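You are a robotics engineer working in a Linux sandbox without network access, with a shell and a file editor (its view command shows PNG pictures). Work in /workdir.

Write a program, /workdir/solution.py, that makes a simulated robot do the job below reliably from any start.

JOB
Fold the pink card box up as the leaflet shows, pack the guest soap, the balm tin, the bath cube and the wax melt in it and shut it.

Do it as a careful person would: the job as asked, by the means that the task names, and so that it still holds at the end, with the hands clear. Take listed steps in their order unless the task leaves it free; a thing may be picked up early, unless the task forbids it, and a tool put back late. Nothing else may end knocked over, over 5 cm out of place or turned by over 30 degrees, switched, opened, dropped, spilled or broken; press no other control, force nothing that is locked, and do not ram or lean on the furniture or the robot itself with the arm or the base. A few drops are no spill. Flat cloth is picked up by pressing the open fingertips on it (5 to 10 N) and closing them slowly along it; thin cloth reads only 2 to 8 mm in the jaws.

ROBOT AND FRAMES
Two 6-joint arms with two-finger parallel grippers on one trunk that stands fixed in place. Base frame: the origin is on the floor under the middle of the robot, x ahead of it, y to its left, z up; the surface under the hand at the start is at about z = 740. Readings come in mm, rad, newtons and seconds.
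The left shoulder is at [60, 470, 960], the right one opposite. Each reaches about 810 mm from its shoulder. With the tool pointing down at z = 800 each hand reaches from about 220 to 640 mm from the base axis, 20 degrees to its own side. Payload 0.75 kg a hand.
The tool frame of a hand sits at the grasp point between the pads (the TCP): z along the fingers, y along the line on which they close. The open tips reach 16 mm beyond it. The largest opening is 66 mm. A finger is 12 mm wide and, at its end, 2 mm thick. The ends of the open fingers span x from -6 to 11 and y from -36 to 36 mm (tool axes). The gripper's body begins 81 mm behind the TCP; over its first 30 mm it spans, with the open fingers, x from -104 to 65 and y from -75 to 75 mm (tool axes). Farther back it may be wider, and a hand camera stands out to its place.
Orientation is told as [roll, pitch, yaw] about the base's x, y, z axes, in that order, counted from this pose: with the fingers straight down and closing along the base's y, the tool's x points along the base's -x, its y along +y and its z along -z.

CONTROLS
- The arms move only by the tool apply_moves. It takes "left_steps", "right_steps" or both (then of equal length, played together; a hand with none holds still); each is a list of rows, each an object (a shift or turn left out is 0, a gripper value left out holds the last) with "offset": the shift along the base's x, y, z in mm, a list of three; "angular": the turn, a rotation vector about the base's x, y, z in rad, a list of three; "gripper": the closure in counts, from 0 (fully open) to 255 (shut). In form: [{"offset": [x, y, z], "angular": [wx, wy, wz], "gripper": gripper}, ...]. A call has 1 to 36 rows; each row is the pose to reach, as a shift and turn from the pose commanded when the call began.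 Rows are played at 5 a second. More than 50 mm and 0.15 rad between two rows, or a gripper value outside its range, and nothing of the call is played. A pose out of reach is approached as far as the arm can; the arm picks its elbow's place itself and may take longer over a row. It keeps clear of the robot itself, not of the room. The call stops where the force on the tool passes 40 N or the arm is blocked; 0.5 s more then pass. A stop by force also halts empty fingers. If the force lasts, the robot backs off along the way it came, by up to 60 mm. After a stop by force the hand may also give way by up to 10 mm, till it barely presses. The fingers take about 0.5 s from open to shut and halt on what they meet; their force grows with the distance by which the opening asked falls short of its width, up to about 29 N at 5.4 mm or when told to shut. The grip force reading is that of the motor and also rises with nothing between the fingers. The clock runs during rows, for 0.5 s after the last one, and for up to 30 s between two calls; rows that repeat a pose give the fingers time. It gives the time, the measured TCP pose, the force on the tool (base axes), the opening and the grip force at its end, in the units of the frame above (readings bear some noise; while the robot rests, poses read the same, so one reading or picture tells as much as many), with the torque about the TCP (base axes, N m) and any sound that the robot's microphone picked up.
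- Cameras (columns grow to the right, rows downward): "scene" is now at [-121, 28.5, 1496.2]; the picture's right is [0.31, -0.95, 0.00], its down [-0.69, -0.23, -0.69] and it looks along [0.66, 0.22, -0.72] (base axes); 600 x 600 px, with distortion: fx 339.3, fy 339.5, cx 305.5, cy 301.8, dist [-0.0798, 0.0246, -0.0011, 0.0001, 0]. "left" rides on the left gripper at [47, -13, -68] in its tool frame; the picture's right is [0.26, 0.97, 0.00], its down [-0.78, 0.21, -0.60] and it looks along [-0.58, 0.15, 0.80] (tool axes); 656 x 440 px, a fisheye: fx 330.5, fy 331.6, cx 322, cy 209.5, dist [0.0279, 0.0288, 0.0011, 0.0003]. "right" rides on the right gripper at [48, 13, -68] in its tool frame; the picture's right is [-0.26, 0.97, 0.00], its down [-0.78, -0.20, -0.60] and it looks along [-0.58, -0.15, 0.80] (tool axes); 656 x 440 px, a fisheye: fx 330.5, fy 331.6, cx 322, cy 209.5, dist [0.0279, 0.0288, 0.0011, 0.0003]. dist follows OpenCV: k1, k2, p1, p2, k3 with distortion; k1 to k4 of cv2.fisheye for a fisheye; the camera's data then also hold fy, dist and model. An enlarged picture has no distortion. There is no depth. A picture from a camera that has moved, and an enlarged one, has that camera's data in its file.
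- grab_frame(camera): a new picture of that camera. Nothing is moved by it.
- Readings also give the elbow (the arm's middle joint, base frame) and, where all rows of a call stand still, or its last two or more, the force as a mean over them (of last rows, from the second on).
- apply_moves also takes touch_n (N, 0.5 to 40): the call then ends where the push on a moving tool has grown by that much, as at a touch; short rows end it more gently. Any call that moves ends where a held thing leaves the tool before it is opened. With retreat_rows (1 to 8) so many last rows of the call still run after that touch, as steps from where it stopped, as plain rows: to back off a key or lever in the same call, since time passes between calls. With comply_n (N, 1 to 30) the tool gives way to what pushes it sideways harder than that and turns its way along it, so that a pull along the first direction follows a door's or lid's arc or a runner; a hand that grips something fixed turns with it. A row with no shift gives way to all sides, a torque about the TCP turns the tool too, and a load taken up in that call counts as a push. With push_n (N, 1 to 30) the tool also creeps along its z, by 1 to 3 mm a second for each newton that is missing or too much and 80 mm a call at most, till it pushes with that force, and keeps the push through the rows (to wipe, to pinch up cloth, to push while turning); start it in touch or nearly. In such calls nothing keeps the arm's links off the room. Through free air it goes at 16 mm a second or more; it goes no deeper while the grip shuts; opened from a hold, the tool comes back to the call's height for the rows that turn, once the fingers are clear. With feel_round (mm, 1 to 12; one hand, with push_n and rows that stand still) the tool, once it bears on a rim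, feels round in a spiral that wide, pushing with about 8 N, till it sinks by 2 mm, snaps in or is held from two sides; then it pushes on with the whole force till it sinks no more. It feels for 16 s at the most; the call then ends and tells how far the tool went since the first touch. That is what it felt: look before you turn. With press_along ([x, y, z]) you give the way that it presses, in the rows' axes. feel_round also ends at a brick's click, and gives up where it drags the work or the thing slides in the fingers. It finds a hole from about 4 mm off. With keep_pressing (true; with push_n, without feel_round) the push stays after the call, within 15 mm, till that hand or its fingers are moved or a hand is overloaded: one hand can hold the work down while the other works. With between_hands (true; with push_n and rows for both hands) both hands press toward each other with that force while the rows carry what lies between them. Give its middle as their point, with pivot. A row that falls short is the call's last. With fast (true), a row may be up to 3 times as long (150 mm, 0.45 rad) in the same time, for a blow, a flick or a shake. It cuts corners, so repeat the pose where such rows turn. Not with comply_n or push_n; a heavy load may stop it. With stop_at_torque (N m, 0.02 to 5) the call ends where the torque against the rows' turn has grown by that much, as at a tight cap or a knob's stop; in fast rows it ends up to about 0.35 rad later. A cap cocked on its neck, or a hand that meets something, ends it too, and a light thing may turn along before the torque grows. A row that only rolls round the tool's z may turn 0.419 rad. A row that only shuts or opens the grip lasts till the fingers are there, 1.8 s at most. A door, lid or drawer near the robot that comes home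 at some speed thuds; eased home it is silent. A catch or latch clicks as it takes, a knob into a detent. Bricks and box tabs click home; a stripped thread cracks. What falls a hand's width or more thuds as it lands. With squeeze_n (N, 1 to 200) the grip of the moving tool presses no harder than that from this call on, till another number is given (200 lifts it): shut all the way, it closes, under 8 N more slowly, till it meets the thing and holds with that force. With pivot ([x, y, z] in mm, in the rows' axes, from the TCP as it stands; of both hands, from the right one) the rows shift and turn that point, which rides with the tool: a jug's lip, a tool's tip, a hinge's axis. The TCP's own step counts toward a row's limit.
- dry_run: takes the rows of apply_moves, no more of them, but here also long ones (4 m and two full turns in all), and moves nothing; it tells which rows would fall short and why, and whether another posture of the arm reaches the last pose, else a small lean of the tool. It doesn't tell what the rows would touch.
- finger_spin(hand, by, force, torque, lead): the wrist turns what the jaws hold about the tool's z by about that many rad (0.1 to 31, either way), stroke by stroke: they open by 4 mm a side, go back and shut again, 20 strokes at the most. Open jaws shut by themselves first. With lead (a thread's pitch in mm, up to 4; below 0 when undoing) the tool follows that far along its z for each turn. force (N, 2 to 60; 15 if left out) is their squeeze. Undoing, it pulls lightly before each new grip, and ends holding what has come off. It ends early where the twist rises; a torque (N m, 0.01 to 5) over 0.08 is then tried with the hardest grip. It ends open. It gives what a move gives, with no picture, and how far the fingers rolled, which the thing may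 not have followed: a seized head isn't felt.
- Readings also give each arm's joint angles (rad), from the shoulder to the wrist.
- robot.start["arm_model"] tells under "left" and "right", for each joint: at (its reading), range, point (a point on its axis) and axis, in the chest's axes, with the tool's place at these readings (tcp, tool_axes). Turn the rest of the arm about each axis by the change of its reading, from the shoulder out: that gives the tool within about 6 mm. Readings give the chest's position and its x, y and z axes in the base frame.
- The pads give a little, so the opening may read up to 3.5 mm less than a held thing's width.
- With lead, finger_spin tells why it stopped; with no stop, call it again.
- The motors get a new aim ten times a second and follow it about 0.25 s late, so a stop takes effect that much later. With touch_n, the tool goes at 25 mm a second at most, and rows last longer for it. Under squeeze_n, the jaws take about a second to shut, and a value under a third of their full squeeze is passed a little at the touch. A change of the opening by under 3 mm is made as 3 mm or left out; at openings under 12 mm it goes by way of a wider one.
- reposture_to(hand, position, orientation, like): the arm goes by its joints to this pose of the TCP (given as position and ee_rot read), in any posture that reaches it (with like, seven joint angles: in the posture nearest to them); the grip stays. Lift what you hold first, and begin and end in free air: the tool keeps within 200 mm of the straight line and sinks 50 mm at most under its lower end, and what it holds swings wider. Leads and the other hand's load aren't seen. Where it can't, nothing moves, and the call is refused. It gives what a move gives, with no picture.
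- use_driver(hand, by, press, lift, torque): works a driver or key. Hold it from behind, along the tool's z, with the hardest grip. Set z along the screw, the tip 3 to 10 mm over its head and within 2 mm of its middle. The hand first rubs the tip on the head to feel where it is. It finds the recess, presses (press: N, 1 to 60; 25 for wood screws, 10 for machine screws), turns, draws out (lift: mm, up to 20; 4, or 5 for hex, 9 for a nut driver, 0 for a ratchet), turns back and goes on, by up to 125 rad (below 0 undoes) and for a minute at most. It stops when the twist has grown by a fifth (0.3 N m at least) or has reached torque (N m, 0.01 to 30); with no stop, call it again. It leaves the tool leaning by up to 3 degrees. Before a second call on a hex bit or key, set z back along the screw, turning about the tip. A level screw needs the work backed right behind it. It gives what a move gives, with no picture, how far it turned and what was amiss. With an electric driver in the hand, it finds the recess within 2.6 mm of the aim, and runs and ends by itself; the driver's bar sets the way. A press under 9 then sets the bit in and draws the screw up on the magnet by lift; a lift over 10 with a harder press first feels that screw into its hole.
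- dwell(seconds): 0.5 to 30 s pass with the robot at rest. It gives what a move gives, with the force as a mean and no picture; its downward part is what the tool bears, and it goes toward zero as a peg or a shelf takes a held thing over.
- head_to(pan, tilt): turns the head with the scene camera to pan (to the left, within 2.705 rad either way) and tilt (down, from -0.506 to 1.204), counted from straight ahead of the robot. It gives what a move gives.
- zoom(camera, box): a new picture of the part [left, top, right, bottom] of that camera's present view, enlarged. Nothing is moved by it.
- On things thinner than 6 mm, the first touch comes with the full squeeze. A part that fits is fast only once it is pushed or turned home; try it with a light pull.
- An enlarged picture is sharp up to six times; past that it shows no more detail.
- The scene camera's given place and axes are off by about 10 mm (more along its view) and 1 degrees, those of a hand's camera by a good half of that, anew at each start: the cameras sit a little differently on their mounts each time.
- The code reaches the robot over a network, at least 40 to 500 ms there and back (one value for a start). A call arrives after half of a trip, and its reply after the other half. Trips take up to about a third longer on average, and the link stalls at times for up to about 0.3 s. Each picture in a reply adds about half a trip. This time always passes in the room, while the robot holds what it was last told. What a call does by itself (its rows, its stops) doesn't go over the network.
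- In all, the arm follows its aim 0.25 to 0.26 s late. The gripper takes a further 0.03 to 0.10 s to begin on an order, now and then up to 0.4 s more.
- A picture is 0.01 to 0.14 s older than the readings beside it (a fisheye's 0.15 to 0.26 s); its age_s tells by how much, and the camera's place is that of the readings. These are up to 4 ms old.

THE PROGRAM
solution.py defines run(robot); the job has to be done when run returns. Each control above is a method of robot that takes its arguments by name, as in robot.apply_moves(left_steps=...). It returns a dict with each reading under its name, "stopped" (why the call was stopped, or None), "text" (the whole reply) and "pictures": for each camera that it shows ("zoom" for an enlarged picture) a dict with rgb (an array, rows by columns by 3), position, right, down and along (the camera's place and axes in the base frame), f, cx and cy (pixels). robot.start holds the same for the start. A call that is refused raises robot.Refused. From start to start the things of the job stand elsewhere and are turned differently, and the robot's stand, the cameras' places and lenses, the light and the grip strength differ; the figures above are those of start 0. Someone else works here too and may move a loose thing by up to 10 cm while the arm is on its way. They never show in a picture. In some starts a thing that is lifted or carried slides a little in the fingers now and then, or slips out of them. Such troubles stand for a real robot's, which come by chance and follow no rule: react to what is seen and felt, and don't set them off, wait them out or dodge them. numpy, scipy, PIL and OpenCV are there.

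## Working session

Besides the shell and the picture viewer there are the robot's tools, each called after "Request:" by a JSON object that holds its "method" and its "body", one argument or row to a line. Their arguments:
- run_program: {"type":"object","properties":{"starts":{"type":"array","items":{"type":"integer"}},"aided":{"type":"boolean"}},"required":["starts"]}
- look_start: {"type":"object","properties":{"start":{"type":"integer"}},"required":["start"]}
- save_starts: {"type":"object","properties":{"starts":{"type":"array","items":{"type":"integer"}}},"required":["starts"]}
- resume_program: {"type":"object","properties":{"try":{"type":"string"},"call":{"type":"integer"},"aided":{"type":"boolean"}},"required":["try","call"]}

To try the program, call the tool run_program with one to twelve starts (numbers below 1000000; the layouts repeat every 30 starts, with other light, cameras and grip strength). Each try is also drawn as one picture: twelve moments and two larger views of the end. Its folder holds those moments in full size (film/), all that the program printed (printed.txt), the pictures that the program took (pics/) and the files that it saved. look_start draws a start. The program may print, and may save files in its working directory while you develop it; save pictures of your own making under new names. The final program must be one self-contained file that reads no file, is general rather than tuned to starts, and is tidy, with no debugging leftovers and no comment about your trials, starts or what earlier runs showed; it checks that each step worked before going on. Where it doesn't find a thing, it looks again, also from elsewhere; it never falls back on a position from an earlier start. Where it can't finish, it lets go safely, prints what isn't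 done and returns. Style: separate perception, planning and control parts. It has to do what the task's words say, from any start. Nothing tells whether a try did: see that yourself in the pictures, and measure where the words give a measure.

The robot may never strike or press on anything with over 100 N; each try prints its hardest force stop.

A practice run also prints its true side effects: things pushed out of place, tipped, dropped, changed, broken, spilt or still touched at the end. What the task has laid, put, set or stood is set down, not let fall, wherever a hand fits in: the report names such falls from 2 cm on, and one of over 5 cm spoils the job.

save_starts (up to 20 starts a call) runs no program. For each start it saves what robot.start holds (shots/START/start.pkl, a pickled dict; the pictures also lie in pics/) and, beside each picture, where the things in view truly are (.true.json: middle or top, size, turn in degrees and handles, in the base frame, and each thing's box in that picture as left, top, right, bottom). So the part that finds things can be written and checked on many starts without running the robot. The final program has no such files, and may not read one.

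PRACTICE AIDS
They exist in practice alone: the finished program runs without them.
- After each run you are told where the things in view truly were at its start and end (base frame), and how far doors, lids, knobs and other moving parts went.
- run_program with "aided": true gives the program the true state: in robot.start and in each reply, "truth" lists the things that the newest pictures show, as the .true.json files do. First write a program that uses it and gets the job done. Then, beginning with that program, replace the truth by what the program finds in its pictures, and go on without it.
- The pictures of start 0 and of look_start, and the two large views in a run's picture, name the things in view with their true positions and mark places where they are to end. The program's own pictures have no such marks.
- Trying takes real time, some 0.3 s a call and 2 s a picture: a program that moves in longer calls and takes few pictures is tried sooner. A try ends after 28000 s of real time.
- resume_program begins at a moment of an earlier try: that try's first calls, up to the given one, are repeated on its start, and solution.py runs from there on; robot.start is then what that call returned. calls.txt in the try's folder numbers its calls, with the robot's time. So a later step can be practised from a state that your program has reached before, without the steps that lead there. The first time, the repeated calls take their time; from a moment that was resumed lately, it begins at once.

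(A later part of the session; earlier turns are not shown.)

```bash
cd /workdir; cat core.py carton.py
```

```text
import numpy as np, cv2
UP=np.array([0.,0.,1.])
DOWNWARD=np.diag([-1.,1.,-1.])
HANDS=('left','right')
OPEN=66.
rad=np.radians
def unit(v):
    v=np.asarray(v,float); return v/np.linalg.norm(v)
def turn(v): return cv2.Rodrigues(np.asarray(v,float))[0]
def turn_vector(R):
    w=0.5*np.array([R[2,1]-R[1,2],R[0,2]-R[2,0],R[1,0]-R[0,1]]); s=np.linalg.norm(w)
    a=np.arctan2(s,0.5*(np.trace(R)-1))
    if a>3.0: return cv2.Rodrigues(R)[0].ravel()
    return w*(a/s) if s>1e-12 else w
def yaw_turn(a): return turn([0,0,a])
def cross(a,b): return np.array([a[1]*b[2]-a[2]*b[1],a[2]*b[0]-a[0]*b[2],a[0]*b[1]-a[1]*b[0]])
def tool(z,y):
    z=unit(z); y=np.asarray(y,float); y=unit(y-z*(y@z)); return np.array([cross(y,z),y,z]).T
def wrap(a): return (a+np.pi)%(2*np.pi)-np.pi
JOINTS=[0,1,3,4,5,6]
class Chain:
    def __init__(s,m,chest):
        s.at=np.array(m['at'])[JOINTS]; s.limits=np.array(m['range'])[JOINTS]
        s.points=np.array(m['point'])[JOINTS]+chest; s.axes=np.array([unit(a) for a in np.array(m['axis'])[JOINTS]])
        s.tcp=np.array(m['tcp'])+chest; U,_,V=np.linalg.svd(np.array(m['tool_axes']).T); s.R=U@V
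        tcp,_,P,A=s.forward(np.zeros(6)); s.sign=np.sign(A.sum(1))
        s.shoulder=P[1]; s.upper=np.linalg.norm(P[2]-P[1]); s.crook=np.arctan2(P[2,0]-P[1,0],P[2,2]-P[1,2])
        s.fore=np.linalg.norm(P[4]-P[2]); s.hand=np.linalg.norm(tcp-P[4])
    def forward(s,q):
        R=np.eye(3); t=np.zeros(3); P=np.empty((6,3)); A=np.empty((6,3))
        for i in range(6):
            P[i]=R@s.points[i]+t; A[i]=R@s.axes[i]
            R=R@turn(s.axes[i]*(q[i]-s.at[i])); t=P[i]-R@s.points[i]
        return R@s.tcp+t,R@s.R,P,A
    def inverse(s,p,R):
        """Joint angles with the elbow up and the wrist bent down, and the room (rad) left to the nearest limit."""
        w=p-s.hand*R[:,2]-s.shoulder; d=np.linalg.norm(w)
        c=(d*d-s.upper**2-s.fore**2)/(2*s.upper*s.fore); bend=np.arccos(np.clip(c,-1,1))
        rise=np.arctan2(np.hypot(w[0],w[1]),w[2])-np.arctan2(s.fore*np.sin(bend),s.upper+s.fore*np.cos(bend))
        q=np.array([np.arctan2(w[1],w[0]),rise-s.crook,bend+s.crook,0,0,0])
        M=turn([0,-q[1]-q[2],0])@yaw_turn(-q[0])@R
        q[3:]=np.arctan2(M[1,2],M[0,2]),np.arccos(np.clip(M[2,2],-1,1)),np.arctan2(M[2,1],-M[2,0])
        q*=s.sign
        room=min((q-s.limits[:,0]).min(),(s.limits[:,1]-q).min(),q[4]-0.15,bend-0.15 if c<1 else 1-c-0.15)
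        return q,room
    def gravity(s,q):
        p,R,P,A=s.forward(q)
        parts=[(1,0.8,P[1]+(P[2]-P[1])*0.69),(2,0.32,P[2]+(P[4]-P[2])*0.35),(3,0.41,P[2]+(P[4]-P[2])*0.84),(5,0.715,P[4]+R[:,2]*96-R[:,0]*10)]
        return np.array([-9.81e-3*sum(m*cross(A[i],c-P[i])[2] for j,m,c in parts if j>=i) for i in range(6)])
BASE_PIVOT=np.array([400.,0,800])
LAG=np.array([4,10.6,7.6,1.2,1.4,4.8])*1e-3
SAG=np.array([0,2.6,2.7,15,11,0])*1e-3
STIFFNESS=np.array([250,265,227,60,120,20.])
class Unreachable(Exception): pass
class Arm:
    """calib: 0-5 joint offsets (0.01 rad), 6-11 camera mount, 12-17 base"""
    def __init__(s,name,start):
        s.name=name; s.chain=Chain(start['arm_model'][name],np.array([0,0,960.]))
        s.calib=np.zeros(18); s.update(start)
        s.aim=s.q.copy(); s.way=np.zeros(6); s.trust=0
        s.sent=(s.read[0]+[0,0,8],DOWNWARD); s.opening=OPEN
    def update(s,r):
        rpy=r[s.name+'_ee_rot']; R=turn([0,0,rpy[2]])@turn([0,rpy[1],0])@turn([rpy[0],0,0])@DOWNWARD
        s.read=(np.array(r[s.name+'_position']),R); s.q=np.array(r[s.name+'_joint angles'])[JOINTS]
        q,room=s.chain.inverse(*s.read)
        if np.abs(q-s.q).max()<0.01: s.q=q
        s.force=np.array(r[s.name+'_contact_force']); s.width=r[s.name+'_width']
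    def true_pose(s,q=None,c=None):
        c=s.calib if c is None else c
        p,R=s.chain.forward((s.q if q is None else q)+c[:6]*.01)[:2]; B=turn(c[12:15]*.01)
        return B@(p-BASE_PIVOT)+BASE_PIVOT+c[15:18],B@R
    def joints_for(s,p,R):
        c=s.calib; B=turn(c[12:15]*.01)
        q,room=s.chain.inverse(B.T@(p-c[15:18]-BASE_PIVOT)+BASE_PIVOT,B.T@R)
        q=q-c[:6]*.01
        return q,min(room,q[4]-0.15,q[2]-s.chain.crook-0.15,*(s.chain.limits[:,1]-q),*(q-s.chain.limits[:,0]))
    def command_for(s,q,force=None):
        s.way=np.clip(s.way+(q-s.aim)/0.002,-1,1); s.aim=q
        q1=q+LAG*s.way-SAG*s.chain.gravity(q)
        if force is not None:
            p,R,P,A=s.chain.forward(q); q1=q1+np.cross(A,p+16*R[:,2]-P)@force*1e-3/STIFFNESS
        return s.chain.forward(q1)[:2]
    def force_to_close_in(s):
        """The added force at the fingertips that would take up the present lag."""
        p,R,P,A=s.chain.forward(s.aim); levers=np.cross(A,p+16*R[:,2]-P)
        return np.linalg.solve(levers.T@(levers*1e-3/STIFFNESS[:,None]),levers.T@(s.aim-s.q))
    def learn(s):
        p,R=s.chain.forward(s.aim)[:2]; p1,R1=s.chain.forward(s.q)[:2]; s.trust+=1; gain=max(1/s.trust,0.15)
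        s.sent=(s.sent[0]+gain*(p1-p),turn(gain*turn_vector(R1@R.T))@s.sent[1])
    def camera(s,pic,q,c=None):
        c=s.calib if c is None else c
        p0,R0=s.chain.forward(q)[:2]; p,R=s.true_pose(q,c)
        axes=np.array([pic['right'],pic['down'],pic['along']]).T
        return R@turn(c[6:9]*.01)@R0.T@axes, p+R@(R0.T@(pic['position']-p0)+c[9:12])
_log=None
def log(*a):
    global _log
    if _log is None: _log=open('log.txt','w'); np.set_printoptions(suppress=True,precision=1,linewidth=200)
    print(*a,file=_log,flush=True)
def between(a,b,t): return a[0]+(b[0]-a[0])*t,turn(turn_vector(b[1]@a[1].T)*t)@a[1]
def steps(a,b,shift,angle): return max(1,int(np.ceil(max(np.linalg.norm(b[0]-a[0])/shift,np.linalg.norm(turn_vector(b[1]@a[1].T))/angle))))
class Motion:
    def __init__(s,robot):
        s.robot=robot; s.arms={h:Arm(h,robot.start) for h in HANDS}; s.reply=robot.start
    def goal(s,h):
        a=s.arms[h]; return (*a.true_pose(a.aim),a.opening)
    def joints(s,h,pose):
        q,room=s.arms[h].joints_for(np.asarray(pose[0],float),pose[1])
        if room<0.1: log('  !! room',h,round(room,2),q*57.3)
        if room<0: raise Unreachable(h)
        return q
    def go(s,**goals):
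        """free air, by the joints"""
        ends={h:s.joints(h,g) for h,g in goals.items()}
        n=int(max(np.abs((ends[h]-s.arms[h].aim)/[.08,.08,.1,.14,.14,.14]).max() for h in ends))+2
        track={h:[(s.arms[h].aim+(ends[h]-s.arms[h].aim)*t,goals[h][2] if len(goals[h])>2 else None,None) for t in [*np.linspace(0,1,n+1)[1:],1]] for h in ends}
        ok=s.play(track)
        if ok:
            for h in ends: s.arms[h].learn()
        return ok
    def move(s,step=30,turn_step=0.12,hold=0,force={},**kw):
        paths={h:kw.pop(h) for h in HANDS if h in kw}
        track={h:[] for h in paths}; prev={h:s.goal(h) for h in paths}
        for i in range(max(len(p) for p in paths.values())):
            W={h:paths[h][min(i,len(paths[h])-1)] for h in paths}
            k=max(steps(prev[h],W[h],step,turn_step) for h in paths)
            for h in paths:
                loads=np.reshape(force.get(h,np.zeros(3)),(-1,3)); before,load=loads[np.clip([i-1,i],0,len(loads)-1)]
                track[h]+=[(s.joints(h,between(prev[h],W[h],t)),prev[h][2]+(W[h][2]-prev[h][2])*t,before+(load-before)*t) for t in np.arange(1,k+1)/k]; prev[h]=W[h]
        return s.play({h:t+t[-1:]*hold for h,t in track.items()},**kw)
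    def lag(s,hand): return np.linalg.norm(s.arms[hand].true_pose()[0]-s.goal(hand)[0])
    def follow(s,hand,path,loads,most,near=3.5,watch=None):
        """Pose by pose against the loads, pushing as much harder as the arm lags; False where it falls behind."""
        extra=np.zeros(3)
        for pose,load in zip(path,loads):
            for _ in range(3):
                force=load+extra; force=force*min(1,most/max(np.linalg.norm(force),1e-9))
                if not s.move(**{hand:[pose]},force={hand:force},step=15): return False
                if watch: watch(force)
                extra=force-load+0.7*s.arms[hand].force_to_close_in()
                if s.lag(hand)<near: break
            if s.lag(hand)>3*near: return False
        return True
    def play(s,track,**kw):
        full={h:[] for h in track}; prev={h:s.arms[h].sent for h in track}
        for i in range(len(next(iter(track.values())))):
            W={h:s.arms[h].command_for(track[h][i][0],track[h][i][2]) for h in track}
            k=max(steps(prev[h],W[h],49,0.148) for h in track)
            for h in track:
                full[h]+=[(*between(prev[h],W[h],j/k),track[h][i][1]) for j in range(1,k+1)]; prev[h]=W[h]
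        for i in range(0,len(next(iter(full.values()))),36):
            args={}
            for h in full:
                a=s.arms[h]; args[h+'_steps']=[]
                for p,R,g in full[h][i:i+36]:
                    row={'offset':(p-a.sent[0]).tolist(),'angular':turn_vector(R@a.sent[1].T).tolist()}
                    if g is not None: a.opening=g; row['gripper']=int(round(255*(1-g/OPEN)))
                    args[h+'_steps'].append(row)
                a.sent=(p,R)
            s.note(s.robot.apply_moves(**args,**kw))
            short='out of reach' in s.reply['text']
            if s.reply['stopped'] or short:
                log('  !! STOPPED',s.reply['stopped'])
                for h in full:
                    a=s.arms[h]; a.aim=a.q.copy(); a.trust=0
                    a.sent=a.command_for(a.q) if short else a.read
                return False
        return True
    def note(s,r):
        s.reply=r
        for a in s.arms.values(): a.update(r)
        for l in r['text'].split('\n'):
            if not l.startswith(('left_','right_','time_s','chest','head pan','stops so far')) and 'joints allow' not in l: log('  text:',l[:300])
from core import *
TABLE=740.0
HALF_CARD=1.4
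def mirrored(points): return [(-x,y) for x,y in points[::-1]]
def symmetric(points): return points+mirrored(points)
# name: parent, a point of the crease, the way out from the crease, outline (all in the flat blank)
PANELS={'base':(None,None,None,symmetric([(96.5,-81.5),(96.5,81.5)])),
 'front wall':('base',(0,81.5),(0,1),symmetric([(97.5,81.5),(97.5,132.5)])),
 'wall top':('front wall',(0,132.5),(0,1),symmetric([(94,132.5),(93.7,139.5)])),
 'inner wall':('wall top',(0,139.5),(0,1),symmetric([(93.7,139.5),(92,188.3),(71,188.3),(69,191.2),(37,191.2),(35,188.3)])),
 'back wall':('base',(0,-81.5),(0,-1),symmetric([(96.5,-132.6),(96.5,-81.5)])),
 'lid':('back wall',(0,-132.6),(0,-1),symmetric([(92,-285.7),(92,-132.6)])),
 'flap':('lid',(0,-285.7),(0,-1),symmetric([(76.5,-327.6),(87,-285.7)]))}
for name,sign,flip in (('far',1,list),('near',-1,mirrored)):
    PANELS[name+' side']=('base',(96.5*sign,0),(sign,0),flip([(96.5,-78.2),(147.7,-78.2),(147.7,78.2),(96.5,78.2)]))
    PANELS[name+' front ear']=(name+' side',(123*sign,78.2),(0,1),flip([(99.5,78.2),(146,78.2),(146,118.5),(136.5,138),(99.5,138)]))
    PANELS[name+' back ear']=(name+' side',(123*sign,-78.2),(0,-1),flip([(99.5,-136),(136,-136),(146,-116),(146,-78.2),(99.5,-78.2)]))
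    PANELS[name+' wing']=('lid',(92*sign,-224),(sign,0),flip([(92,-278),(135.5,-262),(135.5,-186),(123,-163),(112,-149),(102,-141.5),(92,-139)]))
class Carton:
    """Pose of the base and the angle of each crease."""
    def __init__(s,centre,axes,angles=None):
        s.centre=np.array(centre,float); s.axes=axes; s.angles=dict.fromkeys(list(PANELS)[1:],0.0); s.angles.update(angles or {})
    def changed(s,**kw):
        return Carton(kw.get('centre',s.centre),kw.get('axes',s.axes),{**s.angles,**kw.get('angles',{})})
    def frame(s,name):
        parent,point,out,_=PANELS[name]
        if parent is None: return s.axes,s.centre
        R,t=s.frame(parent); point=np.array([*point,0.]); fold=turn(np.array([out[1],-out[0],0])*s.angles[name])
        return R@fold,t+R@(point-fold@point)
    def at(s,name,points):
        R,t=s.frame(name); return np.asarray(points,float)@R.T+t
    def crease(s,name):
        """origin and axes (out, along, up) of a crease in its parent panel"""
        parent,point,out,_=PANELS[name]; R,t=s.frame(parent)
        return R@[*point,0]+t,R@np.array([[out[0],out[1],0],[-out[1],out[0],0],[0,0,1]],float).T
    def distance(s,points):
        """From each point to the nearest panel, taken as a rectangle."""
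        nearest=np.full(len(points),np.inf)
        for name,(*_,outline) in PANELS.items():
            R,t=s.frame(name); local=(points-t)@R
            local[:,:2]-=np.clip(local[:,:2],np.min(outline,0),np.max(outline,0))
            nearest=np.minimum(nearest,np.einsum('ij,ij->i',local,local))
        return np.sqrt(nearest)-HALF_CARD
    def tilted(s,angle):
        """With the front lifted and the lid's crease left on the table."""
        R=turn(s.axes[:,0]*angle); pivot=s.at('base',[*PANELS['lid'][1],0])
        return s.changed(centre=pivot+R@(s.centre-pivot),axes=R@s.axes)
    def yaw(s): return np.arctan2(s.axes[1,0]-s.axes[0,1],s.axes[0,0]+s.axes[1,1])
def flat_carton(x,y,yaw,**angles): return Carton([x,y,TABLE+HALF_CARD],yaw_turn(yaw),{k.replace('_',' '):np.radians(v) for k,v in angles.items()})
```

```bash
cd /workdir; cat plan.py
```

```text
from carton import *
from scipy.spatial import cKDTree
TIP=16.0
PAD_MIDDLE=2.0
WIDTH={'side':51.2,'wing':43.5,'flap':41.9,'wall':48.8}
FRONT={'front wall':0.3,'wall top':0.35,'inner wall':0.35}
LIFTS=(0,30,60,100,150)
PLATE_X,PLATE_Z=176.0,843.0
def box_points(x,y,z,gap=14):
    grid=np.stack(np.meshgrid(*[np.linspace(a,b,int((b-a)/gap)+2) for a,b in (x,y,z)],indexing='ij'),-1)
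    shell=np.ones(grid.shape[:3],bool); shell[1:-1,1:-1,1:-1]=False
    return grid[shell]
BODY=np.vstack([box_points(*b) for b in (((-22,20),(-77,77),(-102,-77)),((-43,12),(-22,22),(-150,-90)),((-120,-62),(-25,25),(-145,-98)),((38,65),(-15,15),(-97,-60)),((-43,25),(-36,36),(-215,-145)))])
FINGER=np.array([(x,y,TIP-66*t) for t in np.linspace(0,1.35,12) for x in np.linspace(-5-25*min(t,1),7+20*min(t,1),3) for y in (6.5*min(t,1),2+25*min(t,1))])
def hand_points(pose,skip=0):
    p,R,opening=pose; finger=FINGER[FINGER[:,2]<=TIP-skip]+[0,opening/2,0]
    return np.vstack([finger,finger*[1,-1,1],BODY])@R.T+p
def panel_points(carton,names,gap=7):
    points=[]
    for name in names:
        outline=np.array(PANELS[name][3],np.float32); low,high=outline.min(0),outline.max(0)
        xs,ys=(np.linspace(a,b,int((b-a)/gap)+2) for a,b in zip(low,high))
        points.append(carton.at(name,[(x,y,0) for x in xs for y in ys if cv2.pointPolygonTest(outline,(float(x),float(y)),True)>-0.1]))
    return np.vstack(points)
def swept(stroke): return np.vstack([hand_points(pose) for pose in stroke])
def leaning(lean,azimuth,yaw):
    """Tool axes with the wrist leaning toward the azimuth."""
    return turn(lean*np.array([-np.sin(azimuth),np.cos(azimuth),0]))@yaw_turn(yaw)@DOWNWARD
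def fingertip_at(point,R,opening=0,finger=0):
    return point-R@[PAD_MIDDLE,finger*opening/2,TIP],R,opening
def touching(point,R,normal=UP):
    """The shut fingertips rest on a surface at this point."""
    corner=min(([x,y,TIP] for x in (-6,10) for y in (-2,2)),key=lambda c:R@c@normal)
    p=point-R@[PAD_MIDDLE,0,TIP]
    return p+normal*((point-p-R@corner)@normal),R,0
def shifted(pose,by,opening=None): return pose[0]+by,pose[1],pose[2] if opening is None else opening
def carried(pose,old,new):
    """The pose that goes along with a carton that is moved."""
    R=new.axes@old.axes.T
    return new.centre+R@(pose[0]-old.centre),R@pose[1],pose[2]
class Planner:
    def __init__(s,arms): s.arms=arms; s.fixed=np.zeros((0,3))
    def margin(s,hand,stroke,tree,floor=-np.inf):
        arm=s.arms[hand]; joints=[arm.joints_for(*pose[:2]) for pose in stroke]
        worst=min(30,150*min(room for _,room in joints))
        if len(stroke)>1 and np.abs(np.diff([q for q,_ in joints],axis=0)).max()>2: return -100
        for pose in stroke:
            if worst<=floor: break
            P=hand_points(pose,skip=20)
            plate=np.maximum(P[:,0]-PLATE_X,P[:,2]-PLATE_Z)
            worst=min(worst,plate.min()+5,2.5*(P[-len(BODY):,2].min()-TABLE-3))
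            if tree: worst=min(worst,1.5*(tree.query(P,distance_upper_bound=40)[0].min()-4))
        return worst
    def best(s,hand,options,make,avoid=(),cost=lambda *o:0):
        """The option whose stroke keeps farthest from joint limits and obstacles."""
        points=np.vstack([s.fixed,*avoid]); tree=cKDTree(points) if len(points) else None
        top,chosen=-np.inf,None
        for option in sorted(options,key=lambda o:cost(*o)):
            price=cost(*option); score=s.margin(hand,make(*option),tree,top+price)-price
            if score>top: top,chosen=score,option
        log('  plan',hand,np.round(chosen,2).tolist(),'margin %.0f'%(top+cost(*chosen)))
        if top+cost(*chosen)<-3: raise Unreachable(hand)
        return chosen
    def route(s,hand,start,end,carton,avoid):
        """How far to rise before a free move and to come down after it, so that the hand keeps clear."""
        arm=s.arms[hand]; tree=cKDTree(np.vstack([s.fixed,avoid])); top,chosen=-np.inf,None
        for lifts in sorted([(a,b) for a in LIFTS for b in LIFTS],key=sum):
            (first,room),(last,more)=(arm.joints_for(pose[0]+lift*UP,pose[1]) for pose,lift in zip((start,end),lifts))
            if any(lift and spare<0.05 for lift,spare in zip(lifts,(room,more))): continue
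            T=np.linspace(0,1,int(np.abs(last-first).max()/0.15)+8)
            P=np.stack([hand_points((*arm.true_pose(first+(last-first)*t),max(start[2],end[2])))[::2] for t in T]); flat=P.reshape(-1,3)
            near=np.minimum.reduce([carton.distance(flat),tree.query(flat,distance_upper_bound=40)[0],flat[:,2]-TABLE,np.maximum(flat[:,0]-PLATE_X,flat[:,2]-PLATE_Z)+15])
            wanted=np.minimum(22,8+0.25*np.minimum(*(np.linalg.norm(P-P[i],axis=2) for i in (0,-1))))
            score=(near-wanted.ravel()).min()
            if score>top: top,chosen=score,lifts
            if top>0: break
        if top<0: log('  !! route',hand,chosen,round(top))
        return chosen
    def press(s,hand,spots,avoid=(),also=lambda pose:[]):
        """A pose for the shut fingertips on one of the spots."""
        side=np.pi/2*(1 if hand=='left' else -1)
        options=[(i,rad(lean),side+rad(off),rad(roll)) for i in range(len(spots)) for lean in (0,20,30,38) for off in ((0,) if lean==0 else (-60,-30,0,30,60)) for roll in (0,90,180,270)]
        pose=lambda i,lean,azimuth,roll:touching(spots[i],leaning(lean,azimuth,azimuth+roll))
        return pose(*s.best(hand,options,lambda *o:[pose(*o),shifted(pose(*o),70*UP),*also(pose(*o))],avoid,lambda i,lean,*_:2*i+5*lean))
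FINGER_EDGES=np.array([(x,y,TIP-66*t) for t in np.linspace(0,.9,41) for x in np.linspace(-5-25*t,7+20*t,9) for y in (6.5*t,2+25*t)])
def finger_points(pose,finger): return (FINGER_EDGES+[0,pose[2]/2,0])*[1,finger,1]@pose[1].T+pose[0]
def gap(carton,name,points,beyond=0):
    """How far the points stay off the panel's outer face."""
    R,t=carton.frame(name); local=(points-t)@R; outline=np.array(PANELS[name][3])
    over=((local[:,:2]>=outline.min(0)-beyond)&(local[:,:2]<=outline.max(0)+beyond)).all(1)
    return -HALF_CARD-local[over,2].max() if over.any() else np.inf
def on_panel(name,out,along=0):
    """A place on a panel, measured from its crease."""
    _,point,way,_=PANELS[name]
    return [point[0]+out*way[0]-along*way[1],point[1]+out*way[1]+along*way[0],0]
def pushing(carton,name,place,R,opening=0,finger=0,off=0):
    """A finger (both, if 0) bears on the panel's outer face."""
    pose=fingertip_at(carton.at(name,place),R,opening,finger)
    points=np.vstack([finger_points(pose,f) for f in ([finger] if finger else [-1,1])])
    return shifted(pose,(gap(carton,name,points)-off)*carton.frame(name)[0][:,2])
def rolling(carton,name,place,R,finger,backing,slack,off=0,beyond=0,least=0):
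    """One finger pushes a panel while the other backs the panel that it hangs on."""
    pose=pushing(carton,name,place,R,OPEN,finger,off); closing=finger*R[:,1]
    facing=max(0.3,closing@carton.frame(backing)[0][:,2])
    spare=np.clip((gap(carton,backing,finger_points(pose,-finger),beyond)-slack)/facing,0,OPEN-least)
    return shifted(pose,closing*spare/2,OPEN-spare)
class Fork:
    """The jaws take a panel by its faces and turn it."""
    def __init__(s,name,along,start,lean,flip,depth=32):
        s.name,s.along,s.start,s.lean,s.flip,s.depth=name,along,start,lean,flip,depth
        s.width=WIDTH[name.split()[-1]]; s.creases=FRONT if name=='inner wall' else {name:1}
    def bent(s,carton,angle): return carton.changed(angles={k:share*angle for k,share in s.creases.items()})
    def axes(s,carton):
        way=PANELS[s.name][2]; R=carton.frame(s.name)[0]
        return R@[*way,0],R@[-way[1],way[0],0],R[:,2]
    def edge(s,carton): return carton.at(s.name,on_panel(s.name,s.width,s.along))
    def pose(s,carton,angle=None,opening=0,across=0):
        bent=carton if angle is None else s.bent(carton,angle); out,along,normal=s.axes(bent)
        R=tool(-np.cos(s.lean)*out-np.sin(s.lean)*along,s.flip*normal)
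        return fingertip_at(s.edge(bent)-s.depth*out+across*normal+UP,R,opening)
    def approach(s,carton,level):
        """With open jaws, till the lower finger lies under the panel's lifted edge."""
        bent=s.bent(level,s.start); slope=s.axes(bent)[0]
        pose=shifted(s.pose(level,s.start,OPEN,across=OPEN/2-2),s.edge(carton)-s.edge(bent)-UP)
        pose=shifted(pose,max(0,TABLE+1.5-hand_points(pose)[:2*len(FINGER),2].min())/slope[2]*slope)
        out=(s.depth*np.cos(s.start)+10)*unit(slope*[1,1,0])
        return [shifted(pose,out+40*UP),shifted(pose,out),pose]
    def arc(s,carton,first,last,step=12):
        return [s.pose(carton,a) for a in np.linspace(first,last,int(abs(last-first)/rad(step))+2)]
def through(keys,step):
    keys=np.array(keys,float)
    return [a+(b-a)*t for a,b in zip(keys,keys[1:]) for t in np.linspace(0,1,int(np.abs(b-a).max()/step)+2)[1:]]
def front_at(carton,degrees): return carton.changed(angles=dict(zip(FRONT,rad(degrees[:3]))))
def pinching(carton,name,place,pointing,flip,opening=0):
    """The jaws lie on both faces of a panel and point as nearly as they can in the given way."""
    normal=carton.frame(name)[0][:,2]
    return fingertip_at(carton.at(name,place),tool(pointing-normal*(pointing@normal),flip*normal),opening)
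def ear_stroke(carton,name,last,pointing,flip):
    """The jaws take an ear from above and swing it round."""
    side=PANELS[name][0]; first=carton.angles[name]; place=[PANELS[side][2][0]*(96.5+35),PANELS[name][2][1]*(78.2+45),0]
    angles=np.linspace(first,last,int((last-first)/rad(12))+2)
    return [pinching(carton.changed(angles={name:a,side:min(carton.angles[side],rad(89))}),name,place,pointing,flip) for a in angles]
def front_stroke(carton,along,lean,flip):
    """The inner finger curls the front over the ears, the outer one stands the wall up, and both pinch it home."""
    now=np.degrees([carton.angles[k] for k in FRONT])
    keys=np.array([(*now,42,60,0,0,42),(60,42,20,42,40,5,3,42),(82,52,25,38,20,2,6,42),(88,68,30,20,14,1,6,42),(89,84,33,5,8,1,6,43),(89,95,42,-4,4,1,7,44),(89,95,60,-8,1,0,9,44),(90,75,105,-8,-6,-3,0,42)])
    def pose(state,off=0):
        bent=front_at(carton,state); tilt=rad(state[3])
        R=tool(carton.axes@[np.tan(lean),-np.sin(tilt),-np.cos(tilt)],flip*carton.axes@[0,np.cos(tilt),-np.sin(tilt)])
        pose=rolling(bent,'inner wall',on_panel('inner wall',state[7],along),R,-flip,'front wall',state[4],off,np.interp(state[4],[0,10],[4,150]))
        return pose
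    states=[a+(b-a)*t for a,b in zip(keys,keys[1:]) for t in (.5,1)]
    loads=[carton.axes@[0,-state[5],-state[6]] for state in states]
    return [pose(keys[0],10)]+[pose(state) for state in states],loads
def side_stroke(carton,name,last,lean,roll):
    """The shut fingertips press a raised side over onto the base."""
    yaw=carton.yaw(); R=leaning(lean,yaw+np.pi/2,yaw+roll); first=carton.angles[name]
    place=[PANELS[name][2][0]*(96.5+40),25,0]; angles=np.linspace(first,last,int((last-first)/rad(12))+2)
    bent=[carton.changed(angles={name:a}) for a in angles]
    loads=[np.interp(a,[first,rad(100),rad(135),rad(150)],[0,8,10,19])*b.frame(name)[0][:,2] for a,b in zip(angles,bent)]
    return [pushing(carton,name,place,R,off=10)]+[pushing(b,name,place,R) for b in bent],loads
def bent_to(carton,names,degrees): return carton.changed(angles=dict(zip(names,rad(degrees[:len(names)]))))
BACK=('back wall','lid','flap')
def degrees_of(carton,names): return tuple(np.degrees([carton.angles[k] for k in names]))
def wing_stroke(carton,name,lean,flip,whole):
    """The jaws take a wing by its upper end, turn it, lay the lid on the table and press the wing over.

    Keys: share of the lid's rise (%), wing, roll and lean of the hand, opening, load inward and load down."""
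    sign=PANELS[name][2][0]; place=[sign*122,-244.6,0]; back,lid,now=degrees_of(carton,[*BACK[:2],name])
    def pose(state):
        share=state[0]/100; bent=bent_to(carton,[*BACK[:2],name],[back*max(0,1.3*share-.3),lid*share,state[1]])
        axes=bent_to(bent,[name],state[2:3]).frame(name)[0]; slant=rad(state[3])
        R=tool(axes@[-sign*np.sin(slant),np.cos(slant),0],flip*axes[:,2])
        return pushing(bent,name,place,R,state[4],-flip) if state[4] else fingertip_at(bent.at(name,place),R)
    keys=[(100,now,now,lean,0,0,0),(100,95,95,lean,0,0,0)]
    if whole: keys+=[(0,105,105,100,0,0,4),(0,120,120,103,0,1,6),(0,125,112,103,12,4,10),(0,135,102,100,24,4,13),(0,148,95,97,30,3,15),(0,160,92,95,30,3,18),(0,160,92,95,30,3,18),(0,125,90,95,30,0,0),(0,92,90,95,34,0,0)]
    else: keys+=[(100,115,115,lean,0,0,0),(100,62,62,lean,0,0,0)]
    states=through(keys,14)
    return [pose(keys[0])]+[pose(k) for k in states],[carton.axes@[-sign*k[5],0,-k[6]] for k in states]
def lid_stroke(carton,slack,lean,flip,with_flap):
    """The jaws take the flap, fold it, and crease the lid and the back wall by a pull.

    Keys: back wall, lid, flap, load ahead and load up."""
    back,lid,flap=degrees_of(carton,BACK); fork=Fork('flap',0,0,lean,flip)
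    keys=[(back,max(lid,45-back-flap),flap,0,0),(18,52,slack,2,6),(45,40,slack,1,8),(72,24,slack,1,9)]
    keys+=[(30,68,slack,1,-4),(22,16,105,0,0),(36,30,58,0,0)] if with_flap else [(32,28,slack,0,0)]
    start=bent_to(carton,BACK,keys[0]); states=through(keys,12)
    ready=shifted(fork.pose(start,None,OPEN,across=OPEN/2-5),fork.edge(carton)-fork.edge(start))
    return [ready]+[fork.pose(bent_to(carton,BACK,k)) for k in [keys[0]]+states],[carton.axes@[0,*k[3:]] for k in states]
def shutting(carton,state,lean,roll,off=0):
    """The fingertips push low on the lid. State: back wall, lid and slope of the hand."""
    slope=rad(state[2]); z=carton.axes@[np.sin(lean)*np.cos(slope),np.cos(lean)*np.cos(slope),-np.sin(slope)]
    R=tool(z,carton.axes@[0,np.sin(slope),np.cos(slope)])@yaw_turn(roll)
    return pushing(bent_to(carton,BACK[:2],state),'lid',on_panel('lid',72,-45*lean),R,off=off)
def from_front(carton,slope,lean,flip):
    """Tool axes that point back and down, closing in the plane of the lid's swing."""
    down,level=np.sin(rad(slope)),np.cos(rad(slope))
    return tool(carton.axes@[np.tan(lean),-level,-down],flip*carton.axes@[0,-down,level])
def tucking(carton,state,lean,flip):
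    """One finger folds the flap while the other keeps the lid down. State: back wall, lid, flap."""
    bent=bent_to(carton,BACK,state)
    poses=[pushing(bent,'flap',on_panel('flap',27),from_front(carton,slope,lean,flip),38,-flip) for slope in range(90,40,-2)]
    return min(poses,key=lambda pose:abs(gap(bent,'lid',finger_points(pose,flip),20)))
TREATS={'guest soap':((60,40,22),(-40,-33)),'balm tin':((42,42,19),(40,-30)),'bath cube':((38,38,24),(40,27)),'wax melt':((50,36,18),(-40,27))}
def gripping(foot,yaw,height,lean,flip,opening):
    """On a treat that stands on this point, with the wrist leaning toward the yaw and the jaws closing across it."""
    along=np.array([np.cos(yaw),np.sin(yaw),0]); R=tool(-np.tan(lean)*along-UP,flip*cross(along,UP))
    return fingertip_at(foot+(0.3*height+7*np.sin(lean))*UP,R,opening)
```

```bash
cd /workdir; cat job.py
```

```text
from dev import *
PARK={'left':(np.array([330,330,930.]),leaning(rad(15),np.pi/2,0)),'right':(np.array([330,-450,930.]),leaning(rad(15),-np.pi/2,0))}
OTHER={'left':'right','right':'left'}
class Job:
    def __init__(s,robot):
        s.robot=robot; s.motion=Motion(robot); s.arms=s.motion.arms; s.plan=Planner(s.arms); s.eyes=TruthEyes(robot)
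        s.carton=from_truth(robot.start.get('truth',[]),flat_carton(493,-20,rad(9)))
    def look(s,**expected):
        s.carton=s.eyes.look(s.robot,s.carton.changed(**expected)); return s.carton
    def tip(s,hand,finger=0):
        p,R=s.arms[hand].true_pose(); return p+R@[PAD_MIDDLE,finger*s.arms[hand].width/2,TIP]
    def lag(s,hand): log('    lag',hand[0],s.carton.axes.T@(s.arms[hand].true_pose()[0]-s.motion.goal(hand)[0]),'w',s.arms[hand].width)
    def travel(s,**goals):
        """Through free air, over the top of the carton, to these poses."""
        lifts={h:s.plan.route(h,s.motion.goal(h),g,s.carton,hand_points(goals.get(OTHER[h]) or s.motion.goal(OTHER[h]))) for h,g in goals.items()}
        low={h:[shifted(s.motion.goal(h),lifts[h][0]*UP)] for h in goals if lifts[h][0]}
        if low: s.motion.move(**low,step=45)
        s.motion.go(**{h:shifted(g,lifts[h][1]*UP) for h,g in goals.items()})
        low={h:[g] for h,g in goals.items() if lifts[h][1]}
        if low: s.motion.move(**low)
    def park(s,*hands): s.travel(**{h:(*PARK[h],s.arms[h].opening) for h in hands})
    def hold(s,hand,pose,force):
        s.travel(**{hand:shifted(pose,25*UP)})
        s.motion.move(**{hand:[pose]},step=12)
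        s.motion.move(**{hand:[pose]},force={hand:-force*UP})
    def drag(s,goal):
        for _ in range(3):
            c=s.carton
            if np.linalg.norm(c.centre-goal.centre)<12 and abs(wrap(c.yaw()-goal.yaw()))<rad(3): return
            spots={'left':(60,160,HALF_CARD),'right':(0,-305,HALF_CARD)}
            poses={h:s.plan.press(h,[c.at('base',spot)],also=lambda pose:[carried(pose,c,goal)]) for h,spot in spots.items()}
            s.travel(**{h:shifted(p,25*UP) for h,p in poses.items()})
            s.motion.move(**{h:[p] for h,p in poses.items()},step=12)
            s.motion.move(**{h:[p] for h,p in poses.items()},force={h:-4*UP for h in HANDS})
            ends={h:carried(p,c,goal) for h,p in poses.items()}
            s.motion.move(**{h:[p] for h,p in ends.items()},step=10,force={h:-4*UP+2.5*unit(ends[h][0]-poses[h][0]) for h in HANDS})
            for h in HANDS: s.lag(h)
            s.motion.move(**{h:[shifted(p,40*UP)] for h,p in ends.items()})
            s.carton=goal; s.park(*HANDS); s.look()
    def raise_lid(s):
        c=s.carton
        s.hold('left',s.plan.press('left',[c.at('base',[x,-60,HALF_CARD]) for x in (0,-30)]),20)
        for attempt in range(5):
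            c=s.carton; inward=c.axes[:,1]; rest=c.angles['lid']
            if rest>rad(20): break
            height=c.at('flap',[0,-327.6,-HALF_CARD])[2]-TABLE; flat=height<4
            tilt,depth=(rad(5),0) if flat else (rad(30),min(12,height-1))
            R=tool(c.axes@[0,np.sin(tilt),-np.cos(tilt)],inward)
            def edge(t):
                bent=c.changed(angles={'back wall':rad(15)*np.tanh((t-rest)/rad(16)),'lid':t})
                return fingertip_at(bent.at('flap',[0,-327.6,-HALF_CARD])+depth*R[:,2],R,OPEN,-1)
            path=[edge(t) for t in rest+(rad(60)-rest)*np.linspace(0,1,11)**1.4]; out=-(9+depth)*inward
            push,down=(12*inward,-4*UP) if flat else (2*inward,0*UP)
            s.travel(right=shifted(path[0],20*UP+out))
            s.motion.move(right=[shifted(path[0],out)],step=8,force={'right':down})
            s.motion.move(right=[path[0]],step=4,force={'right':push+down})
            s.motion.move(right=path[1:],step=45,force={'right':push},hold=2); s.look()
            s.motion.move(right=path[-2:4:-1],step=25,force={'right':push})
            s.motion.move(right=[shifted(path[5],-25*inward)]); s.look()
        s.park(*HANDS); s.look()
    def level(s,c=None):
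        c=c or s.carton; return c.changed(centre=[*c.centre[:2],TABLE+HALF_CARD],axes=yaw_turn(c.yaw()))
    def seesaw(s,left=0):
        """The right hand presses the raised lid down, which lifts the rest."""
        c=s.carton; spot=[0,-255,HALF_CARD]; flat=c.changed(angles={'lid':left})
        pose=s.plan.press('right',[flat.at('lid',spot)]); first=touching(c.at('lid',spot),pose[1])
        s.travel(right=shifted(first,15*UP)); s.motion.move(right=[first,pose],step=8,hold=1); s.lag('right')
        return lambda t:between(pose,shifted(first,10*UP),t)+(0,)
    def take(s,hand,name,alongs,starts,last,lower,also=lambda f:[],depth=32):
        c=s.carton; level=s.level(); other=OTHER[hand]
        def make(*o):
            f=Fork(name,*o,depth); return f.arc(level,last,f.start,25)+f.approach(c,level)+also(f)
        options=[(al,rad(st),rad(lean),flip) for al in alongs for st in starts for lean in range(-35,36,7) for flip in (1,-1)]
        option=s.plan.best(hand,options,make,[hand_points(s.motion.goal(other))],lambda al,st,lean,flip:8*abs(lean)+20*st)
        f=Fork(name,*option,depth); f.last=last
        path=f.approach(c,level); end=f.pose(level,f.start)
        s.travel(**{hand:path[0]}); s.motion.move(**{hand:path[1:3]},step=12); s.lag(hand)
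        T=np.linspace(0,1,9)[1:]
        s.motion.move(**{hand:[between(path[2],end,t)+(OPEN*(1-t),) for t in T],other:[lower(t) for t in T]},hold=1); s.lag(hand); s.look()
        for _ in range(3):
            if s.arms[hand].width<5: break
            s.motion.move(**{hand:[shifted(end,0,s.arms[hand].width+3),end]},hold=1); s.lag(hand)
        return f
    def fold(s,hand,f):
        level=s.level(); rest=0.6*(f.last-rad(15))
        s.motion.move(**{hand:f.arc(level,f.start,f.last)},step=15,hold=1); s.lag(hand); s.look()
        s.motion.move(**{hand:f.arc(level,f.last,rest)},step=20); s.look(angles=f.bent(level,rest).angles); f.rest=rest
    def let_go(s,hand):
        pose=s.motion.goal(hand); opened=shifted(pose,0,s.arms[hand].width+20)
        s.motion.move(**{hand:[opened,opened,shifted(opened,-45*pose[1][:,2])]},step=20)
    def far_side(s):
        lower=s.seesaw(); s.look(); level=s.level()
        s.fork=s.take('left','far side',(60,),(45,52,58),rad(108),lower,also=lambda f:[f.pose(level.tilted(rad(22)),rad(56))])
        s.park('right'); s.fold('left',s.fork)
    def near_side(s):
        level=s.level(); f=s.fork; lifted=lambda t:f.pose(level.tilted(rad(22)*t),f.rest)
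        s.motion.move(left=[lifted(t) for t in (.33,.66,1)],step=20,hold=1); s.look()
        g=s.take('right','near side',(25,45),(45,52,58),rad(108),lambda t:lifted(1-t))
        s.let_go('left'); s.park('left'); s.fold('right',g); s.fork=g
    def carry(s,hand,goal):
        pose=s.motion.goal(hand); c=s.level(); T=np.linspace(0,1,5)[1:]
        stops=[c.changed(centre=c.centre+t*(goal.centre-c.centre),axes=yaw_turn(c.yaw()+t*wrap(goal.yaw()-c.yaw()))) for t in T]
        s.motion.move(**{hand:[carried(pose,c,stop) for stop in stops]},step=20,hold=1); s.carton=stops[-1]
    def obstacles(s,*but): return panel_points(s.carton,[k for k in PANELS if k not in but and k!='base'],10)
    def ear(s,hand,name,last):
        c=s.carton; avoid=[hand_points(s.motion.goal(OTHER[hand]))]
        away=unit((c.crease(name)[0]-s.arms[hand].chain.shoulder)*[1,1,0])
        make=lambda lean,off,flip:ear_stroke(c,name,last,np.tan(lean)*yaw_turn(off)@away-UP,flip)
        option=s.plan.best(hand,[(rad(lean),rad(off),flip) for lean in (0,10,20,30) for off in (-40,0,40) for flip in (1,-1)],lambda *o:make(*o)[::2],avoid,lambda lean,off,flip:15*lean+abs(off))
        path=make(*option)
        s.travel(**{hand:shifted(path[0],-42*path[0][1][:,2],36)}); s.motion.move(**{hand:[shifted(path[0],0,36),path[0]]},step=15,hold=2); s.lag(hand)
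        s.motion.move(**{hand:path[1:]+path[-1:]+path[-2:-7:-1]},step=15); s.let_go(hand); s.look(angles={name:0.55*last})
    def front_ears(s):
        s.let_go('right'); c=s.look()
        s.hold('right',s.plan.press('right',[c.at('base',[0,-55,HALF_CARD])],avoid=[s.obstacles(),c.at('base',box_points((-150,150),(0,100),(100,200)))]),18); s.look()
        for name in ('near side','far side'): s.press_over(name,rad(157))
    def press_over(s,name,last):
        c=s.carton; avoid=[hand_points(s.motion.goal('right'))]
        option=s.plan.best('left',[(rad(lean),rad(roll)) for lean in (0,10,20,30) for roll in (0,90,180,270)],lambda *o:side_stroke(c,name,last,*o)[0][::2],avoid,lambda lean,roll:10*abs(lean-rad(10)))
        path,loads=side_stroke(c,name,last,*option); s.travel(left=path[0])
        s.motion.move(left=path[1:],force={'left':loads},step=12)
        def watch(F): log('    F',c.axes.T@F); s.lag('left'); s.look()
        s.motion.follow('left',path[-1:],loads[-1:],28,watch=watch)
        back=path[-2:len(path)//3:-1]; s.motion.move(left=back+[shifted(back[-1],45*UP)],step=20); s.look(angles={name:rad(88),**{k:rad(-32) for k in PANELS if PANELS[k][0]==name}})
    def front_ears2(s):
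        for name in ('near front ear','far front ear'): s.ear('left',name,rad(148))
        s.park('left')
    def front_bend(s):
        lower=s.seesaw(); s.look(); level=s.level(); keys=[(16,18,18),(10,14,82),(62,8,28),(32,4,38)]
        f=s.take('left','inner wall',(0,),(52,),rad(100),lower,also=lambda f:[f.pose(front_at(level,k)) for k in keys[1:3]]); c=s.level()
        s.hold('right',s.plan.press('right',[c.at('base',[0,-45,HALF_CARD])],avoid=[s.obstacles(),c.at('base',box_points((-100,100),(-10,100),(110,300)))]),25); c=s.level(s.look())
        for i in range(3):
            s.motion.move(left=[f.pose(front_at(c,k)) for k in through(keys[i:i+2],12)],step=15,hold=1); s.lag('left'); s.look()
        s.let_go('left'); s.look()
    def front_roll(s):
        c=s.carton
        option=s.plan.best('left',[(0,rad(lean),flip) for lean in (-20,-10,0,10,20) for flip in (1,-1)],lambda *o:(lambda p:[shifted(p[0],70*UP)]+p[::2])(front_stroke(c,*o)[0]),[hand_points(s.motion.goal('right'))],lambda along,lean,flip:20*abs(lean))
        path,loads=front_stroke(c,*option); s.travel(left=path[0])
        def watch(F): log('    F',c.axes.T@F); s.lag('left'); s.look()
        s.motion.move(left=path[1:-4],force={'left':loads[:-4]},step=12)
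        s.motion.move(left=path[-4:-2],force={'left':loads[-4:-2]},step=6,hold=1)
        s.motion.move(left=path[-2:],force={'left':loads[-2:],'right':-10*UP},right=[s.motion.goal('right')],step=6,hold=2); s.lag('left')
        for _ in range(4):
            s.motion.move(left=[shifted(path[-1],0,s.arms['left'].width+3),shifted(path[-1],0,0)],force={'left':loads[-1]},hold=2); s.lag('left')
            if s.arms['left'].width<10.5: break
        s.pinch=shifted(path[-1],1.5*c.axes[:,1],0); s.carton=front_at(c,(90,80,100)); s.fine()
    def fine(s):
        s.look(); log('     fine',np.round(degrees_of(s.carton,FRONT),1),'w',s.arms['left'].width,'grip',s.motion.reply.get('left_finger_force'))
    def clicked(s): return 'click' in s.motion.reply['text']
    def lock(s):
        for push in (22,26,26):
            s.motion.move(left=[s.pinch],force={'left':-8*UP},hold=1,squeeze_n=9)
            s.motion.move(left=[shifted(s.pinch,-3*UP)],force={'left':-push*UP},hold=3); done=s.clicked(); s.lag('left')
            if done: break
            s.fine(); s.motion.move(left=[shifted(s.pinch,0,s.arms['left'].width+3),s.pinch],hold=2,squeeze_n=200)
        pose=shifted(s.pinch,0,40)
        s.motion.move(left=[pose,pose,shifted(pose,60*UP)],squeeze_n=200); s.fine()
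        if s.carton.angles['wall top']<rad(76): raise SystemError('not locked')
    def station(s):
        c=s.carton; goal=flat_carton(410,0,rad(-22))
        make=lambda lean,flip:pinching(c,'front wall',[0,81.5+22,3.5],c.axes@[np.tan(lean),0,-1],flip)
        pose=make(*s.plan.best('left',[(rad(lean),flip) for lean in (0,-15,15) for flip in (1,-1)],lambda *o:[make(*o),carried(make(*o),c,goal)],cost=lambda lean,flip:10*abs(lean)))
        s.park('right'); s.travel(left=shifted(pose,45*UP,40)); s.motion.move(left=[shifted(pose,0,40),pose],step=15,hold=2); s.lag('left')
        s.carry('left',goal); s.motion.move(left=[s.motion.goal('left')],force={'left':-10*UP}); s.look()
    def back_ears(s):
        for name in ('near back ear','far back ear'): s.ear('right',name,rad(162))
        s.let_go('left'); s.park('right')
    def pull_back(s):
        c=s.carton
        s.hold('left',s.plan.press('left',[c.at('base',[0,y,HALF_CARD]) for y in (-45,-35)],avoid=[s.obstacles(),panel_points(bent_to(c,BACK,(75,17,0)),['lid'],12)]),20)
        s.raise_back()
    def raise_back(s,with_flap=False):
        c=s.carton; options=[(slack,rad(lean),flip,with_flap) for slack in (0,10,20,30) for lean in (-30,-15,0,15,30) for flip in (1,-1)]
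        path,loads=lid_stroke(c,*s.plan.best('right',options,lambda *o:lid_stroke(c,*o)[0][::2],[hand_points(s.motion.goal('left'))],lambda slack,lean,flip,_:10*abs(lean)+.2*abs(slack-degrees_of(c,BACK)[2])))
        ready,closed=path[:2]; slope=-c.frame('flap')[0][:,1]
        s.travel(right=shifted(ready,45*slope)); s.motion.move(right=[ready],step=15)
        s.motion.move(right=[between(ready,closed,t)+(OPEN*(1-t),) for t in np.linspace(0,1,7)[1:]],hold=1); s.lag('right'); s.regrip('right')
        s.motion.move(right=path[2:-3],force={'right':loads[:-3]},step=25); s.lag('right'); s.look()
        s.motion.move(right=path[-3:],force={'right':loads[-3:]},step=25); s.let_go('right'); s.look(angles=bent_to(c,BACK,(46,27,45*with_flap)).angles)
    def regrip(s,hand):
        pose=s.motion.goal(hand)
        for _ in range(3):
            if s.arms[hand].width<5: break
            s.motion.move(**{hand:[shifted(pose,0,s.arms[hand].width+3),pose]},hold=1); s.lag(hand)
    def wing(s,name,whole):
        c=s.carton; avoid=[hand_points(s.motion.goal('left'))]; leans=(25,35) if sum(degrees_of(c,BACK[:2]))>30 else (60,80,100)
        make=lambda *o:(lambda path:[shifted(path[0],0,44)]+path[1::2])(wing_stroke(c,name,*o,whole)[0])
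        path,loads=wing_stroke(c,name,*s.plan.best('right',[(lean,flip) for lean in leans for flip in (1,-1)],make,avoid,lambda lean,flip:-.1*lean),whole); first=path[0]
        s.travel(right=shifted(first,-45*first[1][:,2],44)); s.motion.move(right=[shifted(first,0,44)],step=15); s.motion.move(right=[first],hold=2); s.regrip('right'); s.lag('right')
        s.motion.move(right=path[1:-6],force={'right':loads[:-6]},step=15); s.lag('right'); s.look()
        s.motion.move(right=path[-6:],force={'right':loads[-6:]},step=20); s.let_go('right')
        s.look(angles={name:rad(90),'back wall':rad(7),'lid':0} if whole else {name:rad(60)})
    def pack(s):
        s.plan.fixed=box_points((470,720),(400,620),(740,860))
        s.park('right'); s.look(); s.park('left'); c=s.look()
        truth=s.robot.grab_frame(camera='scene').get('truth') or pickle.load(open('/workdir/tmp/treats0.pkl','rb'))
        for name,(size,place) in TREATS.items():
            t=[t for t in truth if t['name']==name][0]; foot=np.array([*t['centre'][:2],746.]); goal=c.at('base',[*place,HALF_CARD])
            def make(quarter,side,lean,flip):
                width=size[1-quarter%2]
                return [gripping(foot,rad(t['yaw']+90*quarter),size[2],lean,flip,min(OPEN,width+24)),gripping(goal,c.yaw()+rad(side),size[2],lean,flip,width+10)]
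            options=[(q,side,rad(lean),flip) for q in range(4) if size[1-q%2]<52 for side in (90,180) for lean in (0,10,20) for flip in (1,-1)]
            pick,put=make(*s.plan.best('left',options,lambda *o:[p for pose in make(*o) for p in (pose,shifted(pose,70*UP))],[s.obstacles()],cost=lambda q,side,lean,flip:25*lean+size[1-q%2]/2))
            s.travel(left=shifted(pick,40*UP)); s.motion.move(left=[pick],step=14); s.lag('left')
            s.motion.move(left=[shifted(pick,0,0)],hold=4,squeeze_n=14); s.lag('left')
            s.motion.move(left=[shifted(pick,75*UP,0)],step=35); s.motion.go(left=shifted(put,75*UP,0)); s.lag('left')
            s.motion.move(left=[shifted(put,12*UP,0)],step=25); s.motion.move(left=[shifted(put,-UP,0)],step=5); s.lag('left')
            s.motion.move(left=[put,put,put,shifted(put,70*UP)],squeeze_n=200)
        s.look()
    def shut(s):
        c=s.carton; b,l,f=degrees_of(c,BACK); ahead=c.axes[:,1]
        stop=lambda *o:touching(c.at('base',[0,78,53]),from_front(c,42,*o))
        states=[(88,65,70),(88,66,88),(88,68,106),(88,74,106),(88,80,104)]
        way=s.plan.best('left',[(rad(lean),flip) for lean in (-15,0,15) for flip in (1,-1)],lambda *o:[stop(*o)]+[tucking(c,k,*o) for k in [(88,55,50),states[-1]]],cost=lambda lean,flip:10*abs(lean))
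        keys=[(b,l,20,0,0),(45,38,22,4,1),(77,42,26,5,-1),(89,47,30,6,-3),(89,63,35,4,-5)]
        option=s.plan.best('right',[(rad(lean),rad(roll)) for lean in (-45,-30,-15) for roll in (240,270,300)],lambda *o:[shutting(c,keys[0],*o,6)]+[shutting(c,k,*o) for k in through(keys,15)],[],lambda *o:10*abs(o[0])-3*min(12,c.distance(hand_points(shutting(c,keys[0],*o,6),30)).min()))
        first=shutting(c,keys[0],*option,6); stop=stop(*way)
        s.travel(left=shifted(stop,25*UP),right=shifted(first,-115*first[1][:,2]))
        s.motion.move(left=[stop],right=[shifted(first,-50*first[1][:,2])],step=15); s.motion.move(left=[stop],right=[first],force={'left':-18*UP},step=20)
        track=through(keys,8); loads=[c.axes@[0,*k[3:]] for k in track]
        s.motion.move(right=[shutting(c,k,*option) for k in track],left=[stop],force={'right':loads,'left':[-18*UP-(load@ahead)*ahead for load in loads]},step=15); s.lag('left'); s.lag('right')
        c=s.look(angles=bent_to(c,BACK[:2],(89,63)).angles); now=degrees_of(c,BACK)
        touch=tucking(c,now,*way); out=shifted(stop,50*ahead+8*UP)
        s.motion.move(left=[out,shifted(out,15*ahead+75*UP),shifted(touch,25*UP)],right=[s.motion.goal('right')],force={'right':ahead-5*UP},step=25)
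        s.motion.move(left=[touch],force={'left':-3*UP},step=9); s.lag('left'); s.look()
        pose=s.motion.goal('right'); behind=pushing(bent_to(c,BACK[:1],[88]),'back wall',on_panel('back wall',38),pose[1])
        s.motion.move(right=[shifted(pose,10*UP-10*ahead),shifted(behind,45*UP-25*ahead),shifted(behind,-15*ahead),behind],step=20); s.lag('right'); s.look()
        for state,load in zip(states,(4,10,15,15,15)):
            s.motion.move(left=[tucking(c,state,*way)],right=[behind],force={'left':-load*ahead-5*UP,'right':load*ahead},step=6,hold=1); s.lag('left'); s.lag('right'); s.look()
        lid=lambda angle,slope:pushing(bent_to(c,BACK[:2],(88,angle)),'lid',on_panel('lid',120),from_front(c,slope,*way),38,way[1])
        s.motion.move(left=[lid(81,75),lid(84,92)],right=[behind],force={'left':-5*UP,'right':4*ahead},step=8); s.lag('left'); s.look()
        s.motion.move(left=[lid(93,100)],right=[behind],force={'left':-12*UP,'right':4*ahead},step=6,hold=2); s.lag('left'); s.look()
        s.motion.move(right=[shifted(behind,-30*ahead+20*UP)],step=15); s.look()
        s.motion.move(left=[shifted(lid(93,100),60*UP)],step=15); s.look()
        s.park(*HANDS); s.robot.dwell(seconds=5); s.look()
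    def stages(s):
        return [('drag',lambda:(s.park(*HANDS),s.look(),s.drag(flat_carton(390,-30,rad(30))))),('lid',s.raise_lid),('far',s.far_side),('near',s.near_side),('ears',s.front_ears),('ears2',s.front_ears2),('bend',s.front_bend),('roll',s.front_roll),('lock',s.lock),('station',s.station),('backears',s.back_ears),('pull',s.pull_back),('wing1',lambda:s.wing('far wing',False)),('wing2',lambda:s.wing('near wing',True)),('wing3',lambda:s.wing('far wing',True)),('pull2',lambda:s.raise_back(True)),('pack',lambda:(s.park('right'),s.look(),s.park('left'),s.look())),('shut',s.shut)]
def run(robot,first=None,last=None,src=None):
    robot=Counted(robot)
    if src:
        job=pickle.load(open(src if src[0]=='/' else glob.glob(f'/workdir/runs/{src}*/ck_{first}.pkl')[0],'rb')); robot.n=job.n; job.robot=job.motion.robot=robot
    else:
        job=Job(robot)
        for h,x in pickle.load(open('/workdir/tmp/cal_0.pkl','rb')).items(): job.arms[h].calib=x
    on=first is None
    for name,f in job.stages()+[('end',None)]:
        on=on or name==first
        if not on: continue
        job.n=robot.n; job.robot=job.motion.robot=job.motion.reply=None; pickle.dump(job,open(f'ck_{name}.pkl','wb')); job.robot=job.motion.robot=robot
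        log('==',name,'at call',robot.n)
        if name==last or f is None: break
        f()
```

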